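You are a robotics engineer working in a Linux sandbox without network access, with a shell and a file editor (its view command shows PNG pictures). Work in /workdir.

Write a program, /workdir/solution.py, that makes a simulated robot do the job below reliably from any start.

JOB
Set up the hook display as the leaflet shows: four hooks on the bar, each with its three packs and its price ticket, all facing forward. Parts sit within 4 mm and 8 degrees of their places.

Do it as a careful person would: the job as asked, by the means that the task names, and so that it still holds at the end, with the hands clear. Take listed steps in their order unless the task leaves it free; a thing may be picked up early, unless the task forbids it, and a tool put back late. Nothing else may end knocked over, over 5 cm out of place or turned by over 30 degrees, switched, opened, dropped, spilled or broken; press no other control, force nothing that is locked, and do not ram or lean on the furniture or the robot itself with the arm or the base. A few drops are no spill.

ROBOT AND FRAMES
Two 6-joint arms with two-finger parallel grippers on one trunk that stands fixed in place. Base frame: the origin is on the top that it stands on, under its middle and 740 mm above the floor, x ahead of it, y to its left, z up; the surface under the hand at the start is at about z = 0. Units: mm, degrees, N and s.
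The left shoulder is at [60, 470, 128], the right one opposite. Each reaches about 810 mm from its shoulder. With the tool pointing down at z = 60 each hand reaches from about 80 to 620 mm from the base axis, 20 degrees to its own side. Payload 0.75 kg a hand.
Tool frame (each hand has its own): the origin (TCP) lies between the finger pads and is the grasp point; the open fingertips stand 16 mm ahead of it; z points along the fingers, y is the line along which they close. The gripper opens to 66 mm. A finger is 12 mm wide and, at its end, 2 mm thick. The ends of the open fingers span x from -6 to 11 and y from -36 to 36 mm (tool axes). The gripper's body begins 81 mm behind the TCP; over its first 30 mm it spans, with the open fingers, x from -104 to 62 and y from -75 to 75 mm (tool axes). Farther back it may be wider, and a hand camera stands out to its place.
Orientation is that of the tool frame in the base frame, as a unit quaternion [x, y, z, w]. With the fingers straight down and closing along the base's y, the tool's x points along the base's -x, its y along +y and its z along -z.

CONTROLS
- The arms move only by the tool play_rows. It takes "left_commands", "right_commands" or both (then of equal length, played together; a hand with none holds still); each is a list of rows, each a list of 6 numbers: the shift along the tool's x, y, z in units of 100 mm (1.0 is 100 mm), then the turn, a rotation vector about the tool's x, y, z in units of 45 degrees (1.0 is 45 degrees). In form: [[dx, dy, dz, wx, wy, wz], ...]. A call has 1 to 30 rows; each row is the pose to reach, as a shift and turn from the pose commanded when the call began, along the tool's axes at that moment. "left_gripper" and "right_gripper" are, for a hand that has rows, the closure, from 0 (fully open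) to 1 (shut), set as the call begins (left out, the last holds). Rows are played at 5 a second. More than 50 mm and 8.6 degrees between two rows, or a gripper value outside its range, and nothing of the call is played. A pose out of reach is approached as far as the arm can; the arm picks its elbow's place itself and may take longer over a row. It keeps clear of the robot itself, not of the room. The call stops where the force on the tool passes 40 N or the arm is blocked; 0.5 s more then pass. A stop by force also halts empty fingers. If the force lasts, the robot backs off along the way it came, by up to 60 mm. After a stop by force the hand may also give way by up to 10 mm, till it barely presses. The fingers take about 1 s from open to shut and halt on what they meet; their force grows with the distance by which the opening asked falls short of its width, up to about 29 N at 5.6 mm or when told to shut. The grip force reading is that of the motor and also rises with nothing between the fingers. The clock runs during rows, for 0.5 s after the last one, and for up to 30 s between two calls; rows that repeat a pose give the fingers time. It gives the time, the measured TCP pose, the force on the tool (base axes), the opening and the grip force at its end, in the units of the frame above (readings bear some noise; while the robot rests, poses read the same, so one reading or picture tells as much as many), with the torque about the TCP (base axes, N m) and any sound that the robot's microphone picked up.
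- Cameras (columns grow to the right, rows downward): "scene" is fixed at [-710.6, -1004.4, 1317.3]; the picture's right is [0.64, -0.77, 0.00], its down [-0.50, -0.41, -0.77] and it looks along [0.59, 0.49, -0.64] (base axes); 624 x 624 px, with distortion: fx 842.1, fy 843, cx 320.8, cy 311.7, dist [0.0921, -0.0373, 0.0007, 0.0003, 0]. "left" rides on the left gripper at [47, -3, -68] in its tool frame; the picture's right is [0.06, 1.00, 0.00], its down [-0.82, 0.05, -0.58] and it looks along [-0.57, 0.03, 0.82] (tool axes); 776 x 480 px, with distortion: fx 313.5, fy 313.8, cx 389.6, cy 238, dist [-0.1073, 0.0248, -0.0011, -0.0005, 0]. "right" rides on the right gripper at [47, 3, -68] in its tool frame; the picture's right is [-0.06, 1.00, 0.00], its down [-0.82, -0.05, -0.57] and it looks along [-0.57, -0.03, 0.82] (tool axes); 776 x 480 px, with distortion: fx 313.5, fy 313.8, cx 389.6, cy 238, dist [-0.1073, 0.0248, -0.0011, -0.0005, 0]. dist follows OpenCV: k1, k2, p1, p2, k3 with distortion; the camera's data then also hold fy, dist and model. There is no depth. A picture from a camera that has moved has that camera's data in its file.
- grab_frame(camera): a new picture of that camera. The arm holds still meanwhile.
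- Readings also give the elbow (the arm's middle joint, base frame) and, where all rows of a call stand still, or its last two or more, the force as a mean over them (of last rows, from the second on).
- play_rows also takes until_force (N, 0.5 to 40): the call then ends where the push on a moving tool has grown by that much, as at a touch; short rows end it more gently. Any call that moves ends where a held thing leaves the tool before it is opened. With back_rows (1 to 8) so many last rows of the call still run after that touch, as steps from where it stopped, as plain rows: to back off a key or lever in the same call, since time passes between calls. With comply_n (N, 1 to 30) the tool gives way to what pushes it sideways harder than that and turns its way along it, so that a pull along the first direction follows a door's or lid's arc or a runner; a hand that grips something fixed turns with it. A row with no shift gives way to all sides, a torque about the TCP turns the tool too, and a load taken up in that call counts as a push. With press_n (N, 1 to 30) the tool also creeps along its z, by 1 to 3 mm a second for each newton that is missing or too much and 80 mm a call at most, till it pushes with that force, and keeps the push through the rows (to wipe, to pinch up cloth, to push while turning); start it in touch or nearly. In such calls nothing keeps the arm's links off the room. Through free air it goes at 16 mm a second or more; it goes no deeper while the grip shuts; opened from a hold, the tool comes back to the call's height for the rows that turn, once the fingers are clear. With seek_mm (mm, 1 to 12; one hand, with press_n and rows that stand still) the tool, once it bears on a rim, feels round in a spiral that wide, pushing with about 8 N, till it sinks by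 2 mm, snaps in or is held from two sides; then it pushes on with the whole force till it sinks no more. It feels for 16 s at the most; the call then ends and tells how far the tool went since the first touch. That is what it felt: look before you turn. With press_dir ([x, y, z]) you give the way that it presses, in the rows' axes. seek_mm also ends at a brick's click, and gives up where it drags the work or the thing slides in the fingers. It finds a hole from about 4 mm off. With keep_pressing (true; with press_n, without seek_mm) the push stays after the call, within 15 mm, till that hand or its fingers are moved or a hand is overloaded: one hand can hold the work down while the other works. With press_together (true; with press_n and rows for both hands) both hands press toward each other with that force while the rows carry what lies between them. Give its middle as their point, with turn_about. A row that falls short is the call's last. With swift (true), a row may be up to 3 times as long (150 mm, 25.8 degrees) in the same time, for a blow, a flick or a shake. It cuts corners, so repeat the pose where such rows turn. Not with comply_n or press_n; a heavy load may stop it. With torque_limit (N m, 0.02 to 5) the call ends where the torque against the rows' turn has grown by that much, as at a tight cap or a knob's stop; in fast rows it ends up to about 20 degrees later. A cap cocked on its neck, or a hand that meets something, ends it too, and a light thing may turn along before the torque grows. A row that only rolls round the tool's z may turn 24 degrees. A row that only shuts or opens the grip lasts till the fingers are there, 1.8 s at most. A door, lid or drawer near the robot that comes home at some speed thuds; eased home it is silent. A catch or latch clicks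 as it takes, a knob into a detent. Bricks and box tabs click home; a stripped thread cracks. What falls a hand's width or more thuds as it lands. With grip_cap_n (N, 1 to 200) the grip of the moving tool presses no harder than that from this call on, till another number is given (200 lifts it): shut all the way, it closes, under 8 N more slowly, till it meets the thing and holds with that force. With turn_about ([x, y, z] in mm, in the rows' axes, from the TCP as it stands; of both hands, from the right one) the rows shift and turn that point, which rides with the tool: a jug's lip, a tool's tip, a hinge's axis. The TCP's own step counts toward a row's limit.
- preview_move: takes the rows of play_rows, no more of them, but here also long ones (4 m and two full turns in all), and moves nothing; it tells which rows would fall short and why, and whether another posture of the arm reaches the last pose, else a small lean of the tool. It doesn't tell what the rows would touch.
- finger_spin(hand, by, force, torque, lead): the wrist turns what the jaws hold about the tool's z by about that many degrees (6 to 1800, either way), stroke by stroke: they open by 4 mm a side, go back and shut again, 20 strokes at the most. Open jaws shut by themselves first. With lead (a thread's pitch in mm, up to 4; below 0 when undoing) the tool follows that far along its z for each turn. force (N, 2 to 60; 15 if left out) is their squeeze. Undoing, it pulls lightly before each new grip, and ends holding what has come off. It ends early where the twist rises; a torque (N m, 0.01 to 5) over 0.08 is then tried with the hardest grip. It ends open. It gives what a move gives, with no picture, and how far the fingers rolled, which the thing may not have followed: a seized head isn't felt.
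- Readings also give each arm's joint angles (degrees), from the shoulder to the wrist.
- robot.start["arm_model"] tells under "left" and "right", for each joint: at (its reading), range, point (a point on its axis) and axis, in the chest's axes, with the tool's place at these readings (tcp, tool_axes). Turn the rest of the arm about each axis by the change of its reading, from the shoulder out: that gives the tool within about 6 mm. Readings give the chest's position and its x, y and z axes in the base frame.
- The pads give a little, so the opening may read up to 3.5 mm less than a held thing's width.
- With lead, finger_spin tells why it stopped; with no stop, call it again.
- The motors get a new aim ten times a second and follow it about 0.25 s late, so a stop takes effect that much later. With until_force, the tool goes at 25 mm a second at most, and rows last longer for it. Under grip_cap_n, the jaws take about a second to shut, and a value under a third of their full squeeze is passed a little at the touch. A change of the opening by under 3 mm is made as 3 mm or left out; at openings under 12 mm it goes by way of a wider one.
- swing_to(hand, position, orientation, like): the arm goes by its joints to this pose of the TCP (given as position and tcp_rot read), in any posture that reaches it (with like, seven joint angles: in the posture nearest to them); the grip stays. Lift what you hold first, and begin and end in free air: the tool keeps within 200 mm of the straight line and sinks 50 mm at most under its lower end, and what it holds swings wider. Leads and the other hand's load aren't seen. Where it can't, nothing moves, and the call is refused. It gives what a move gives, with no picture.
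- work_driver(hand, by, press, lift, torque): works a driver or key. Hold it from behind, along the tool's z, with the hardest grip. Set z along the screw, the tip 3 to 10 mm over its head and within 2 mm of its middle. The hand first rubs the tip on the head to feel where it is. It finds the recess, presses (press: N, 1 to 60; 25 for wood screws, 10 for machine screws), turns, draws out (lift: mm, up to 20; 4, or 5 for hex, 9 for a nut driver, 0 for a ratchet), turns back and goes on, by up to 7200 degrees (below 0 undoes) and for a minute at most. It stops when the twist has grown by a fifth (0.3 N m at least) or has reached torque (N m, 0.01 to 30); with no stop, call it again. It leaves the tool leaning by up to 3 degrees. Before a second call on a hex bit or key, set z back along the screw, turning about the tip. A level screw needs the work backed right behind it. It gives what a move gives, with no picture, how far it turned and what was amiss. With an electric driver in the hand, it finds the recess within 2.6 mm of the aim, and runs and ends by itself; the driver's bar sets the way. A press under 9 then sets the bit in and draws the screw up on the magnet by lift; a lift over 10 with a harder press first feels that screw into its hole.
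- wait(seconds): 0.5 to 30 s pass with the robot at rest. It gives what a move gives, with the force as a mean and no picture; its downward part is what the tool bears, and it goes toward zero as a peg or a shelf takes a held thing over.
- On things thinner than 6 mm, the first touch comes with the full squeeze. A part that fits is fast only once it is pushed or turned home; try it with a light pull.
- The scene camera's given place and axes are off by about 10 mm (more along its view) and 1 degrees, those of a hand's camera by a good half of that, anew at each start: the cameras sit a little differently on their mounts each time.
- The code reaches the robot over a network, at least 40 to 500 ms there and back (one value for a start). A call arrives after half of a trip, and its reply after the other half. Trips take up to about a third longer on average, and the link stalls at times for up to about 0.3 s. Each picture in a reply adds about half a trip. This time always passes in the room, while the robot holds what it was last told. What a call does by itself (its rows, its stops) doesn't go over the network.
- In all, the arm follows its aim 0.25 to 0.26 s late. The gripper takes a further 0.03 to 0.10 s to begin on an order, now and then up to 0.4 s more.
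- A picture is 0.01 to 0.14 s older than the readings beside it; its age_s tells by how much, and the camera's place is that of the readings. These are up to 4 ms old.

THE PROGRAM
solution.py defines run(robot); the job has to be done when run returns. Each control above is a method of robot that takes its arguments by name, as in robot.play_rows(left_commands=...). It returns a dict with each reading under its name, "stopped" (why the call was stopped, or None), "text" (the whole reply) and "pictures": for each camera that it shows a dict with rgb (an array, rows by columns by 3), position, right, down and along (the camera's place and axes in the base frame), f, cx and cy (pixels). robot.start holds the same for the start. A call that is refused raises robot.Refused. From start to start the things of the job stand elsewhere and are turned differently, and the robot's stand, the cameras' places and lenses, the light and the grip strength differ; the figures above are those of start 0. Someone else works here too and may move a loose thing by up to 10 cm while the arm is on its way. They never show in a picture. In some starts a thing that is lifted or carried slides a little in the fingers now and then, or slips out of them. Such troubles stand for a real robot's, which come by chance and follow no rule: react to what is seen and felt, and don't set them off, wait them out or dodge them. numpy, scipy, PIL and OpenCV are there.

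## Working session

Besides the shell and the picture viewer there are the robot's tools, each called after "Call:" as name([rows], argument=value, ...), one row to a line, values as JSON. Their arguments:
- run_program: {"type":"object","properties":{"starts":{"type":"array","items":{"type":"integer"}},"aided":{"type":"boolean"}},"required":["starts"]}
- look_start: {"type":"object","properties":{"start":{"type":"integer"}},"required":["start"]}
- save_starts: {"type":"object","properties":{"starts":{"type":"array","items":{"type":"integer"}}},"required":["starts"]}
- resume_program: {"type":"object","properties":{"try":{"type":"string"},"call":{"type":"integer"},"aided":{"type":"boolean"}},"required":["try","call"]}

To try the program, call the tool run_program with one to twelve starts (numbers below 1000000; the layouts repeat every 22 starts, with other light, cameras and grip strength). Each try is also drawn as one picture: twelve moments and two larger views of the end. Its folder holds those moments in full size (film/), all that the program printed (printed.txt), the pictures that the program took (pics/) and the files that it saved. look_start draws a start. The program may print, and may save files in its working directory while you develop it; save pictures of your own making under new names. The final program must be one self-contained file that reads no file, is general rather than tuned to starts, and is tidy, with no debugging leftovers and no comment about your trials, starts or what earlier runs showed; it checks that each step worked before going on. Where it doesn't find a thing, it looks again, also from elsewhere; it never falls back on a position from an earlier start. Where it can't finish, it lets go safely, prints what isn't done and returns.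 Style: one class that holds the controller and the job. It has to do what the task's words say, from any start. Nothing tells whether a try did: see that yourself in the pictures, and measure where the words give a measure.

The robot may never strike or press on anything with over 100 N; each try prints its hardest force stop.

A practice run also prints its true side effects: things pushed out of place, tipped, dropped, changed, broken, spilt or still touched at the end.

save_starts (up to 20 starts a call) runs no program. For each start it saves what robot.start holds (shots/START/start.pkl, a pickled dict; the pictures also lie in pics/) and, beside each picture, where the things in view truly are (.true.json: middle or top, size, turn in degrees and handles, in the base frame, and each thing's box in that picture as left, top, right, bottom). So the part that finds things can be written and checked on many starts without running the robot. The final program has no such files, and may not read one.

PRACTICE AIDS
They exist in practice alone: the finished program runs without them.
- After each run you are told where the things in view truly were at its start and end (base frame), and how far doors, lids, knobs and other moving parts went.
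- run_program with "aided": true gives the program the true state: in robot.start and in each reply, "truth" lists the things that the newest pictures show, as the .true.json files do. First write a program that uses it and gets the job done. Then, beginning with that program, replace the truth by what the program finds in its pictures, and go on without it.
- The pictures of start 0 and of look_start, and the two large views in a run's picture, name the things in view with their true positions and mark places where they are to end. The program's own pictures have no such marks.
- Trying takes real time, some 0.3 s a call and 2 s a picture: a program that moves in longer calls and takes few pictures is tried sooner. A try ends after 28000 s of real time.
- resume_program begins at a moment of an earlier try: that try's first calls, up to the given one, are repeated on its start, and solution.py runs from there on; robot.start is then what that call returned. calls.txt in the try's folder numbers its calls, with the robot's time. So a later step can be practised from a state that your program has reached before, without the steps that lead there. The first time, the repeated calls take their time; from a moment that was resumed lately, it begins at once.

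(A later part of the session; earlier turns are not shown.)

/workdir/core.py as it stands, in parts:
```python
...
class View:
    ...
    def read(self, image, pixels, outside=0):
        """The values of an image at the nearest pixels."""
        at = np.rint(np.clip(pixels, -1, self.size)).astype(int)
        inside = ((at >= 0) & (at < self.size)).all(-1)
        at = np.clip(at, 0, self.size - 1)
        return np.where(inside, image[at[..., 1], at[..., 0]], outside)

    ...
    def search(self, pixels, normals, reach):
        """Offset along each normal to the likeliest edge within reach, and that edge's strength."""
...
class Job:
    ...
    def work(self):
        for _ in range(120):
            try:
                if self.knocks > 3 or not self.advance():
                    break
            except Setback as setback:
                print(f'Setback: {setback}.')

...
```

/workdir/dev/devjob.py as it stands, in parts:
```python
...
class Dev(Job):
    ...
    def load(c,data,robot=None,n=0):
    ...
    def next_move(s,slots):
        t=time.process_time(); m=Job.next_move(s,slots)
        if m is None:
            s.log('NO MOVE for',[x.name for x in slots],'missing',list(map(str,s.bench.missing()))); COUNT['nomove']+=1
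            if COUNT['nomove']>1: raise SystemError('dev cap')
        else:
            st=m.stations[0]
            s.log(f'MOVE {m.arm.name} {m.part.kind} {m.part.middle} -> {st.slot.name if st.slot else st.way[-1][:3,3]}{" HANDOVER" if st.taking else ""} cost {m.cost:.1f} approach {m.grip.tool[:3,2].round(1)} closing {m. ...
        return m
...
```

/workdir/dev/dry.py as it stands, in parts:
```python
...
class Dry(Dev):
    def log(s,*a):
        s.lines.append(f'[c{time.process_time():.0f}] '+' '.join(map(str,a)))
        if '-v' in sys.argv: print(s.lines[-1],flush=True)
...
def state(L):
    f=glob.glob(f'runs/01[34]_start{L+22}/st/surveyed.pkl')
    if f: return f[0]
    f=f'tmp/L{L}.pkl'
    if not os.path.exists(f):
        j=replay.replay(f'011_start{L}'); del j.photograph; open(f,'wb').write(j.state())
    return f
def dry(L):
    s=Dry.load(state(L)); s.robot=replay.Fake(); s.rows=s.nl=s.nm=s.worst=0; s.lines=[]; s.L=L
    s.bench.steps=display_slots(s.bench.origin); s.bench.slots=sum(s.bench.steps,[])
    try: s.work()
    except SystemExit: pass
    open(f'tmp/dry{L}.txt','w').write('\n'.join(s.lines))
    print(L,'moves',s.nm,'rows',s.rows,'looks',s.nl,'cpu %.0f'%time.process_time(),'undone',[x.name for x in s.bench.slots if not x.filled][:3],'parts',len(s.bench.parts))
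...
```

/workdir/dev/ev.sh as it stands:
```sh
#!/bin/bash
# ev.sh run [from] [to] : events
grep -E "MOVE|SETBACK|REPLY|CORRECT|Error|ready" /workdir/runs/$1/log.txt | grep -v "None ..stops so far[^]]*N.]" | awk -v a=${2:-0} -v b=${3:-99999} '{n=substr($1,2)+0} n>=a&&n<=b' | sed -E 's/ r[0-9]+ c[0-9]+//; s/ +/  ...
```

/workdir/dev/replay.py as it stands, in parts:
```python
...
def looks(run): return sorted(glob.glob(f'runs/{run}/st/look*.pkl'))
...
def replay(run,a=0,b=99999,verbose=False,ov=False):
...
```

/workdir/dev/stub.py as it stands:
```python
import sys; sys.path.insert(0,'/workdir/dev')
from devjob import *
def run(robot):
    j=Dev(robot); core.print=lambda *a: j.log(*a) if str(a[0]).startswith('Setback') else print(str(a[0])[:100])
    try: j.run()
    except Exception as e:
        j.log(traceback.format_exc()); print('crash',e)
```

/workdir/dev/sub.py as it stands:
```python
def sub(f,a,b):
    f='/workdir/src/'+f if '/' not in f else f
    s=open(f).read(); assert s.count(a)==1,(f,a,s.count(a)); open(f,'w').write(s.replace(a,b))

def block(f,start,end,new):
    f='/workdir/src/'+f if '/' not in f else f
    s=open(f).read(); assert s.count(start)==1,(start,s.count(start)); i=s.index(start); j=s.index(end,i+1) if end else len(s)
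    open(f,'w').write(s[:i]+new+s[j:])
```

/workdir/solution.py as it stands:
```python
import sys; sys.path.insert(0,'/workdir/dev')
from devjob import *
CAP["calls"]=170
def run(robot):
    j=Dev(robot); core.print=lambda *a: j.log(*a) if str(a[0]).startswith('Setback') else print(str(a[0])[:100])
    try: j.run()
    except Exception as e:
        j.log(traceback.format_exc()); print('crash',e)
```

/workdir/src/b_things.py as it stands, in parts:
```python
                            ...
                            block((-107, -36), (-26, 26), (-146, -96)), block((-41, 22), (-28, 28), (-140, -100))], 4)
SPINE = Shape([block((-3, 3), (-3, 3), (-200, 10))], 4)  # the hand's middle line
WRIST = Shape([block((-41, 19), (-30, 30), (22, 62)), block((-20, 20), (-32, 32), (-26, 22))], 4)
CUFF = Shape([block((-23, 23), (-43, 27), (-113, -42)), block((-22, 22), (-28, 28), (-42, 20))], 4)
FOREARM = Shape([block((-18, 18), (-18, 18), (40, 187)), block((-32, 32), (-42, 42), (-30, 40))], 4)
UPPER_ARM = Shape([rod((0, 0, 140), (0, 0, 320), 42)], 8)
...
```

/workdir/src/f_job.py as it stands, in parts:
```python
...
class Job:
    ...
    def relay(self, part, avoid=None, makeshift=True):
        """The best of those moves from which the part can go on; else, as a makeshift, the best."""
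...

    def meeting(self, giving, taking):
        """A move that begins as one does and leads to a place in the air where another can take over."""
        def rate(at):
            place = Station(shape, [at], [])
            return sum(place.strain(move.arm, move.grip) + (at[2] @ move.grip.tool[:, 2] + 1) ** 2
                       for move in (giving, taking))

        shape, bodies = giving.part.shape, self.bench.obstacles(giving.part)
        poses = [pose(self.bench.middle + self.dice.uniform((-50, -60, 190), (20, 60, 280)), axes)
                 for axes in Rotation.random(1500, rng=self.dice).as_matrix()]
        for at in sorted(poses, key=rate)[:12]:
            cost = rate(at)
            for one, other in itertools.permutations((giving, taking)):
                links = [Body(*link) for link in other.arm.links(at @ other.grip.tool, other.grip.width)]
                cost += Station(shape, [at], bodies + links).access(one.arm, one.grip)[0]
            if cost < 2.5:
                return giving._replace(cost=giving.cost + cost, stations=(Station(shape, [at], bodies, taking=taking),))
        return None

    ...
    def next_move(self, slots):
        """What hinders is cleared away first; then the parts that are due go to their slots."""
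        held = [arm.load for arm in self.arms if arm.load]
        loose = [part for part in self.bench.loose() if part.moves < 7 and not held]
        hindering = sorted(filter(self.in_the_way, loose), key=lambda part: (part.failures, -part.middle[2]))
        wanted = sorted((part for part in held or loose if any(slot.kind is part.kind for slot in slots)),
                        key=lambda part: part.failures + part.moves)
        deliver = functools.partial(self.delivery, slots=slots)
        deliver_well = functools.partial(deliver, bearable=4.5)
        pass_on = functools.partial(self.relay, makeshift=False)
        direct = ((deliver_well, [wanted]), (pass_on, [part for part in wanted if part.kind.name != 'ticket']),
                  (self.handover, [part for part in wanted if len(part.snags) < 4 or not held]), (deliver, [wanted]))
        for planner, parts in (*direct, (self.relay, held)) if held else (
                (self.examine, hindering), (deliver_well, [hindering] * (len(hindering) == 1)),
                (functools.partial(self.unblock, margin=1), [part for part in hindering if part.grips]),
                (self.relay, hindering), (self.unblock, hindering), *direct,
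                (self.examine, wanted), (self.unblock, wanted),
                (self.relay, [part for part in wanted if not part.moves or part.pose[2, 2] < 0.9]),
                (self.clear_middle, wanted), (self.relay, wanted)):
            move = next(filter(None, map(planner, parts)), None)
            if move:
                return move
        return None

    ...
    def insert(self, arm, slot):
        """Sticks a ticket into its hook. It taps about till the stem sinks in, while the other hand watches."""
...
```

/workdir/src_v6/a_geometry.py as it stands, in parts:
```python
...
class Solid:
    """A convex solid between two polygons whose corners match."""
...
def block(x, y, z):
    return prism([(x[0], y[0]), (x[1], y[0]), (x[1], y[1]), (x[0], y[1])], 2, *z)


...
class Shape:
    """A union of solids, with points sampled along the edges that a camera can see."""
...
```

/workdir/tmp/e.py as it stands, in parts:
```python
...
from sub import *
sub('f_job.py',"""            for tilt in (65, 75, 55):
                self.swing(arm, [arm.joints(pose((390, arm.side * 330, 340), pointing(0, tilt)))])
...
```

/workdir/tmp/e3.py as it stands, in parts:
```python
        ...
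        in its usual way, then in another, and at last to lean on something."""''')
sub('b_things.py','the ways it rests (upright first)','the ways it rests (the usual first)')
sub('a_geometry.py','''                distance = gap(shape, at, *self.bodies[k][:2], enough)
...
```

```bash
cd /workdir && W=125 dev/ev.sh 032_start62 0 260 | grep -v ready; for s in 15 37 81 103; do grep -B2 "SETBACK the fingers missed a yellow" runs/037_start$s/log.txt | grep settle | cut -c1-190; done; cat dev/dry.py; cat dev/par.sh
```

```text
[47 t176] MOVE right blue pack [344 -167 61] -> [208 -291 91] cost 1.6 a [0. 0. -1.] c [0. 1. 0.] plan 42s
[54 t223] SETBACK the hand no longer fits at a blue pack
[54 t223] MOVE right blue pack [519 -92 61] -> [208 33 91] cost 4.7 a [0.1 -0.8 -0.6] c [1. 0.1 0. ] plan 2.5s
[64 t243] MOVE right blue pack [515 -93 82] -> [233 -366 91] cost 1.0 a [0. -0.8 -0.6] c [1. 0. 0.] plan 0.7s
[72 t258] MOVE right green pack [345 -72 51] -> [233 58 71] cost 0.7 a [0.3 0. -1. ] c [0. 1. 0.] plan 2.2s
[90 t294] MOVE right blue pack [342 -165 61] -> [158 -291 91] cost 1.9 a [0.3 0. -1. ] c [-0. -1. -0.] plan 2.8s
[106 t328] MOVE left hook [419 424 22] -> hook 1 cost 3.4 a [0.6 0. -0.8] c [0. 1. 0.] plan 2.0s
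[131 t377] CORRECT hook 1 [-0.2 -1.5 -1.8 -0. -1.9 1. ]
[144 t397] CORRECTED hook 1 [-0.2 -0.4 -1.7 0. -1.6 -0.2] | true display hook [384, 22, 196] yaw -90 tilt 2
[144 t397] MOVE left hook [262 437 21 ] -> [155 70 31] cost 2.5 a [0.2 0. -1. ] c [0. 1. 0.] plan 2.8s
[162 t429] MOVE right hook [109 83 15] -> hook 3 cost 2.6 a [0.1 0. -1. ] c [0. 1. 0.] plan 2.0s
[183 t472] MOVE left hook [623 -80 22] -> [71 165 31] cost 6.5 a [-0.9 0. -0.5] c [-0. -1. -0.] plan 2.5s
[204 t515] MOVE right hook [109 133 15] -> hook 4 cost 3.5 a [0.4 0. -0.9] c [0. 1. 0.] plan 2.2s
[231 t565] MOVE left hook [296 -54 12] -> [242 -29 234] HANDOVER cost 7.1 a [0. 0.5 0.9] c [-0. 0.9 -0.5] plan 3.2s
[257 t615] MOVE right hook [272 -64 255] -> hook 2 cost 2.5 a [0.3 -0. -0.9] c [0. 1. -0.] plan 0.0s
[103 t370 r559 c158]   settle(1.6) [-4.9  3.9 -3.4 -0.4  0.2  0.5] -> [-5.4  4.   1.4  0.1  0.   1.1] in 3 F=[ 8.2  3.6 -0.5]
[144 t502 r743 c226]   settle(1.6) [-2.7  2.6 -1.5 -0.3  0.1  0.3] -> [-2.6  2.7 -2.3 -0.3  0.2  0.2] in 11 F=[-7.4 -5.2 -0.1]
[161 t563 r817 c257]   settle(1.6) [-5.8  4.8 -1.9 -0.1  0.5  0.9] -> [-5.8  4.8  2.8  0.2  0.2  1.2] in 3 F=[ 0.  -0.8 -0.5]
[71 t243 r393 c117]   settle(1.6) [-3.6  3.7  0.8  0.   0.   0.2] -> [-2.7  3.1  2.8 -0.5 -0.5  0.4] in 3 F=[ 3.7  1.4 -0.4]
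[113 t332 r524 c147]   settle(1.6) [-2.6  2.3 -1.4 -0.1  0.4  0.2] -> [-3.2  1.9 -0.5  0.1  0.2  0.6] in 11 F=[ 6.3  2.4 -0.3]
[104 t325 r548 c163]   settle(1.6) [-3.   1.9 -2.9 -0.4  0.4  0.5] -> [-1.9  2.1  0.4 -0.3  0.   0.4] in 9 F=[-2.6 -2.2  0. ]
# dry.py layout [-v]: planner dry run on a surveyed state (no pictures, perfect motion)
from devjob import *
import replay,glob
class Dry(Dev):
    def log(s,*a):
        s.lines.append(f'[c{time.process_time():.0f}] '+' '.join(map(str,a)))
        if '-v' in sys.argv: print(s.lines[-1],flush=True)
    def save(s,n): pass
    def survey(s): pass
    def play(s,arm,poses,**o): return {}
    def follow(s,arm,path,touching=False):
        arm.read=arm.frames(path[-1])[5]; s.rows+=len(path)+5
        if arm.load: arm.load.pose=arm.tool@inverse(arm.grip.tool)
    def set_fingers(s,arm,w,squeeze=200): arm.width=w or s.cur.least+1; s.rows+=8
    def look(s,arm):
        for p in s.bench.parts: p.seen=arm.view.number
        s.nl+=1
        return arm.view
    def take(s,arm,part,grip): s.cur=grip; Job.take(s,arm,part,grip)
    def next_move(s,slots):
        open(f'tmp/dry_last{s.L}.pkl','wb').write(s.state())
        m=Dev.next_move(s,slots)
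        if m is None: raise SystemExit
        s.nm+=1; s.worst=max(s.worst,m.cost)
        if s.nm>48: raise SystemExit
        return m
    def grasp(s,arm,part,grip,outside): s.cur=grip; Job.grasp(s,arm,part,grip,outside)
    put=Job.put; settle=Job.settle; carry=Job.carry; lower=Job.lower
def state(L):
    f=glob.glob(f'runs/01[34]_start{L+22}/st/surveyed.pkl')
    if f: return f[0]
    f=f'tmp/L{L}.pkl'
    if not os.path.exists(f):
        j=replay.replay(f'011_start{L}'); del j.photograph; open(f,'wb').write(j.state())
    return f
def dry(L):
    s=Dry.load(state(L)); s.robot=replay.Fake(); s.rows=s.nl=s.nm=s.worst=0; s.lines=[]; s.L=L
    s.bench.steps=display_slots(s.bench.origin); s.bench.slots=sum(s.bench.steps,[])
    try: s.work()
    except SystemExit: pass
    open(f'tmp/dry{L}.txt','w').write('\n'.join(s.lines))
    print(L,'moves',s.nm,'rows',s.rows,'looks',s.nl,'cpu %.0f'%time.process_time(),'undone',[x.name for x in s.bench.slots if not x.filled][:3],'parts',len(s.bench.parts))
if __name__=='__main__': dry(int(sys.argv[1]))
#!/bin/bash
# par.sh script args... : runs script once per arg, two at a time
s=$1; shift; printf '%s\n' "$@" | xargs -P2 -I{} sh -c "python $s {} > /workdir/tmp/par_\$(echo {} | tr ' /' '__').txt 2>&1"; for a in "$@"; do cat "/workdir/tmp/par_$(echo $a | tr ' /' '__').txt"; done
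```

```bash
cd /workdir && sed -n 95,148p src/a_geometry.py && python - <<'E'
import sys; sys.path.insert(0,'dev')
from sub import *
sub('b_things.py',"FOREARM = Shape([block((-18, 18), (-18, 18), (40, 187)), block((-32, 32), (-42, 42), (-30, 40))], 4)",
"""FOREARM = Shape([Solid(SQUARE * (32, 42, 40), SQUARE * (19, 19, 195)), block((-32, 32), (-42, 42), (-30, 40))], 4)""")
sub('b_things.py',"SPINE = Shape(","SQUARE = np.array([(-1, -1, 1), (1, -1, 1), (1, 1, 1), (-1, 1, 1)])\nSPINE = Shape(")
sub('f_job.py','''    def meeting(self, giving, taking):''','''    def clear_away(self, part):
        """A move that takes a part on toward its slot, or else just away from the display."""
        return self.relay(part, makeshift=False) or self.relay(part, self.bench.origin)

    def meeting(self, giving, taking):''')
sub('f_job.py',"(self.relay, hindering), (self.unblock, hindering)","(self.clear_away, hindering), (self.unblock, hindering)")
E
dev/build.sh; time dev/par.sh dev/dry.py 15 18 21 9
```

```text
def bearing(v):
    return np.degrees(np.arctan2(v[1], v[0]))


def pointing(heading, tilt=0.0):
    """Tool axes with the camera looking toward a heading and the fingers leaning that way."""
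    return turn(Z * heading) @ turn(Y * -tilt) @ np.diag([-1.0, 1.0, -1.0])


# --------------------------------------------------------------------------------------- shapes

class Solid:
    """A convex solid between two polygons whose corners match."""

    def __init__(self, lower, upper, rounded=False):
        lower, upper = np.array(lower, float), np.array(upper, float)
        n = len(lower)
        self.corners = np.vstack([lower, upper])
        self.faces = [lower, upper] + [self.corners[[i, (i + 1) % n, (i + 1) % n + n, i + n]]
                                       for i in range(n)]
        planes = []
        for face in self.faces:
            normal = unit(np.cross(face, np.roll(face, -1, 0)).sum(0))
            normal *= np.sign(normal @ (face.mean(0) - self.corners.mean(0)))
            planes.append(np.r_[normal, -(face @ normal).max()])
        self.planes = np.array(planes)
        self.edges = []
        for i in range(n):
            j = (i + 1) % n
            self.edges += [(i, j, 0, 2 + i, False), (i + n, j + n, 1, 2 + i, False),
                           (j, j + n, 2 + i, 2 + j, rounded)]


def prism(outline, axis, low, high):
    """A polygon, given in the two other axes, drawn out along one axis."""
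    outline = np.array(outline, float)
    return Solid(np.insert(outline, axis, low, 1), np.insert(outline, axis, high, 1))


def block(x, y, z):
    return prism([(x[0], y[0]), (x[1], y[0]), (x[1], y[1]), (x[0], y[1])], 2, *z)


def rod(start, end, radius):
    start, end = np.array(start, float), np.array(end, float)
    along = unit(end - start)
    across = unit(np.cross(along, Y if abs(along[1]) < 0.9 else X))
    angles = (np.arange(12) + 0.5) * np.pi / 6
    ring = radius * (np.outer(np.cos(angles), across)
                     + np.outer(np.sin(angles), np.cross(along, across)))
    return Solid(start + ring, end + ring, rounded=True)


class Shape:
Traceback (most recent call last):
  File "/workdir/dev/dry.py", line 43, in <module>
    if __name__=='__main__': dry(int(sys.argv[1]))
                             ~~~^^^^^^^^^^^^^^^^^^
  File "/workdir/dev/dry.py", line 37, in dry
    s=Dry.load(state(L)); s.robot=replay.Fake(); s.rows=s.nl=s.nm=s.worst=0; s.lines=[]; s.L=L
  File "/workdir/dev/devjob.py", line 77, in load
    if isinstance(data,str) and 'runs/' in data: gains_of(data.split('/')[-3])
                                                 ~~~~~~~~^^^^^^^^^^^^^^^^^^^^^
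  File "/workdir/dev/devjob.py", line 34, in gains_of
    p=json.load(open(f'/workdir/runs/{run}/pics/000_{n}.json')); p['rgb']=cv2.imread(f'/workdir/runs/{run}/pics/000_{n}.png')[...,::-1]
                ~~~~^^^^^^^^^^^^^^^^^^^^^^^^^^^^^^^^^^^^^^^^^^
FileNotFoundError: [Errno 2] No such file or directory: '/workdir/runs/014_start37/pics/000_left.json'
18 moves 31 rows 5128 looks 193 cpu 90 undone [] parts 20
Traceback (most recent call last):
  File "/workdir/dev/dry.py", line 43, in <module>
    if __name__=='__main__': dry(int(sys.argv[1]))
                             ~~~^^^^^^^^^^^^^^^^^^
  File "/workdir/dev/dry.py", line 37, in dry
    s=Dry.load(state(L)); s.robot=replay.Fake(); s.rows=s.nl=s.nm=s.worst=0; s.lines=[]; s.L=L
  File "/workdir/dev/devjob.py", line 77, in load
    if isinstance(data,str) and 'runs/' in data: gains_of(data.split('/')[-3])
                                                 ~~~~~~~~^^^^^^^^^^^^^^^^^^^^^
  File "/workdir/dev/devjob.py", line 34, in gains_of
    p=json.load(open(f'/workdir/runs/{run}/pics/000_{n}.json')); p['rgb']=cv2.imread(f'/workdir/runs/{run}/pics/000_{n}.png')[...,::-1]
                ~~~~^^^^^^^^^^^^^^^^^^^^^^^^^^^^^^^^^^^^^^^^^^
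FileNotFoundError: [Errno 2] No such file or directory: '/workdir/runs/014_start43/pics/000_left.json'
Traceback (most recent call last):
  File "/workdir/dev/dry.py", line 43, in <module>
    if __name__=='__main__': dry(int(sys.argv[1]))
                             ~~~^^^^^^^^^^^^^^^^^^
  File "/workdir/dev/dry.py", line 37, in dry
    s=Dry.load(state(L)); s.robot=replay.Fake(); s.rows=s.nl=s.nm=s.worst=0; s.lines=[]; s.L=L
  File "/workdir/dev/devjob.py", line 77, in load
    if isinstance(data,str) and 'runs/' in data: gains_of(data.split('/')[-3])
                                                 ~~~~~~~~^^^^^^^^^^^^^^^^^^^^^
  File "/workdir/dev/devjob.py", line 34, in gains_of
    p=json.load(open(f'/workdir/runs/{run}/pics/000_{n}.json')); p['rgb']=cv2.imread(f'/workdir/runs/{run}/pics/000_{n}.png')[...,::-1]
                ~~~~^^^^^^^^^^^^^^^^^^^^^^^^^^^^^^^^^^^^^^^^^^
FileNotFoundError: [Errno 2] No such file or directory: '/workdir/runs/013_start31/pics/000_left.json'
real	1m30.664s
user	1m33.032s
sys	0m0.399s
```

```bash
cd /workdir && python - <<'E'
import sys; sys.path.insert(0,'dev')
from sub import *
block('/workdir/dev/dry.py','def state(L):','def dry(L):','''def state(L):
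    import re
    for r in sorted(glob.glob('runs/0[2-9]*_start*'),reverse=True):
        if int(r.split('start')[1])%22==L and os.path.exists(r+'/log.txt'):
            t=open(r+'/log.txt').read(); m=re.search(r'^\\[(\\d+) [^\\n]*\\] MOVE',t,re.M)
            if m and 'ready True' in t:
                f=[f for f in replay.looks(r[5:]) if int(f[-8:-4])>int(m[1])]
                if f: return pickle.load(open(f[0],'rb'))[2]
    f=glob.glob(f'runs/01[34]_start{L+22}/st/surveyed.pkl')+[f'tmp/L{L}.pkl']
    return open(f[0],'rb').read()
''')
sub('/workdir/dev/dry.py',"    try: s.work()","    for p in s.bench.parts: p.searches=p.allowance=0; p.grips=[]\n    s.dice=np.random.default_rng(int(os.environ.get('SEED',0)))\n    try: s.work()")
sub('/workdir/dev/dry.py',"except SystemExit: pass","except (SystemExit,SystemError): pass")
E
df -h /workdir | tail -1; time dev/par.sh dev/dry.py 15 21 9 0 1 2
```

```text
/dev/vda        252G   16G   66G  20% /
15 moves 30 rows 4836 looks 183 cpu 133 undone [] parts 20
21 moves 30 rows 4730 looks 182 cpu 78 undone [] parts 20
Setback: the right arm finds no clear route.
Setback: the right arm finds no clear route.
Setback: the right arm finds no clear route.
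9 moves 32 rows 4653 looks 183 cpu 116 undone [] parts 20
0 moves 30 rows 4846 looks 188 cpu 47 undone [] parts 20
1 moves 30 rows 4593 looks 183 cpu 86 undone [] parts 20
2 moves 31 rows 5066 looks 193 cpu 124 undone [] parts 20
real	5m20.930s
user	9m43.449s
sys	0m0.828s
```

```bash
cd /workdir && grep -E "MOVE|SETBACK" tmp/dry9.txt | grep -B2 -A2 SETBACK | cut -c1-170; (dev/par.sh dev/dry.py 3 4 5 6 7 8 10 11 12 13 14 16 17 19 20 > tmp/dryall.txt 2>&1 &) ; sleep 560; cat tmp/par_{3,4,5,6,7,8,10,11,12,13}.txt
```

```text
[c29] MOVE right blue pack [393.6 -98.1  61.9] -> [ 206.6 -129.9   91.7] cost 2.7 approach [ 0.   0.7 -0.7] closing [-1. -0. -0.] plan 3.0s
[c33] MOVE right hook [507.8 -82.8  22.9] -> [ 152.3 -233.5   30. ] cost 7.8 approach [-0.  -0.2 -1. ] closing [ 0.6 -0.8  0.1] plan 4.0s
[c48] SETBACK the right arm finds no clear route
[c50] MOVE right hook [ 500.8 -124.1   41.4] -> [ 114.2 -116.3   30. ] cost 2.5 approach [ 0.  -0.2 -1. ] closing [-0.  -1.   0.2] plan 1.7s
[c62] SETBACK the right arm finds no clear route
[c64] MOVE right hook [ 500.8 -124.1   41.4] -> [ 175.3 -255.2   30. ] cost 2.5 approach [ 0.  -0.2 -1. ] closing [-0.  -1.   0.2] plan 1.8s
[c77] SETBACK the right arm finds no clear route
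[c79] MOVE right hook [ 500.8 -124.1   41.4] -> [ 205.9 -219.1   30. ] cost 2.4 approach [ 0.  -0.2 -1. ] closing [-0.  -1.   0.2] plan 1.8s
[c82] MOVE left hook [427.4 508.6  23. ] -> hook 1 cost 2.9 approach [ 0.2  0.  -1. ] closing [-0. -1. -0.] plan 0.4s
3 moves 9 rows 1340 looks 51 cpu 36 undone ['hook 3', 'green pack 1', 'blue pack 1'] parts 20
4 moves 31 rows 5016 looks 188 cpu 91 undone [] parts 20
5 moves 29 rows 4772 looks 184 cpu 44 undone [] parts 20
6 moves 27 rows 4660 looks 174 cpu 85 undone [] parts 20
7 moves 29 rows 4708 looks 184 cpu 76 undone [] parts 20
8 moves 33 rows 5027 looks 202 cpu 55 undone [] parts 20
10 moves 31 rows 4886 looks 191 cpu 89 undone [] parts 20
11 moves 31 rows 4851 looks 188 cpu 67 undone [] parts 20
12 moves 29 rows 4768 looks 183 cpu 49 undone [] parts 20
13 moves 29 rows 4849 looks 183 cpu 45 undone [] parts 20
```

```bash
cd /workdir && sleep 30; cat tmp/par_{14,16,17,19,20}.txt; sed -i "s/if COUNT\['nomove'\]>1/if COUNT['nomove']>8/" dev/devjob.py && cp dev/stub.py solution.py; pgrep -f dry.py
```

```text
14 moves 26 rows 4302 looks 169 cpu 64 undone [] parts 20
16 moves 28 rows 4683 looks 179 cpu 39 undone [] parts 20
17 moves 31 rows 4933 looks 194 cpu 46 undone [] parts 20
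19 moves 9 rows 1337 looks 51 cpu 54 undone ['hook 4', 'green pack 1', 'blue pack 1'] parts 20
20 moves 27 rows 4423 looks 174 cpu 39 undone [] parts 20
```

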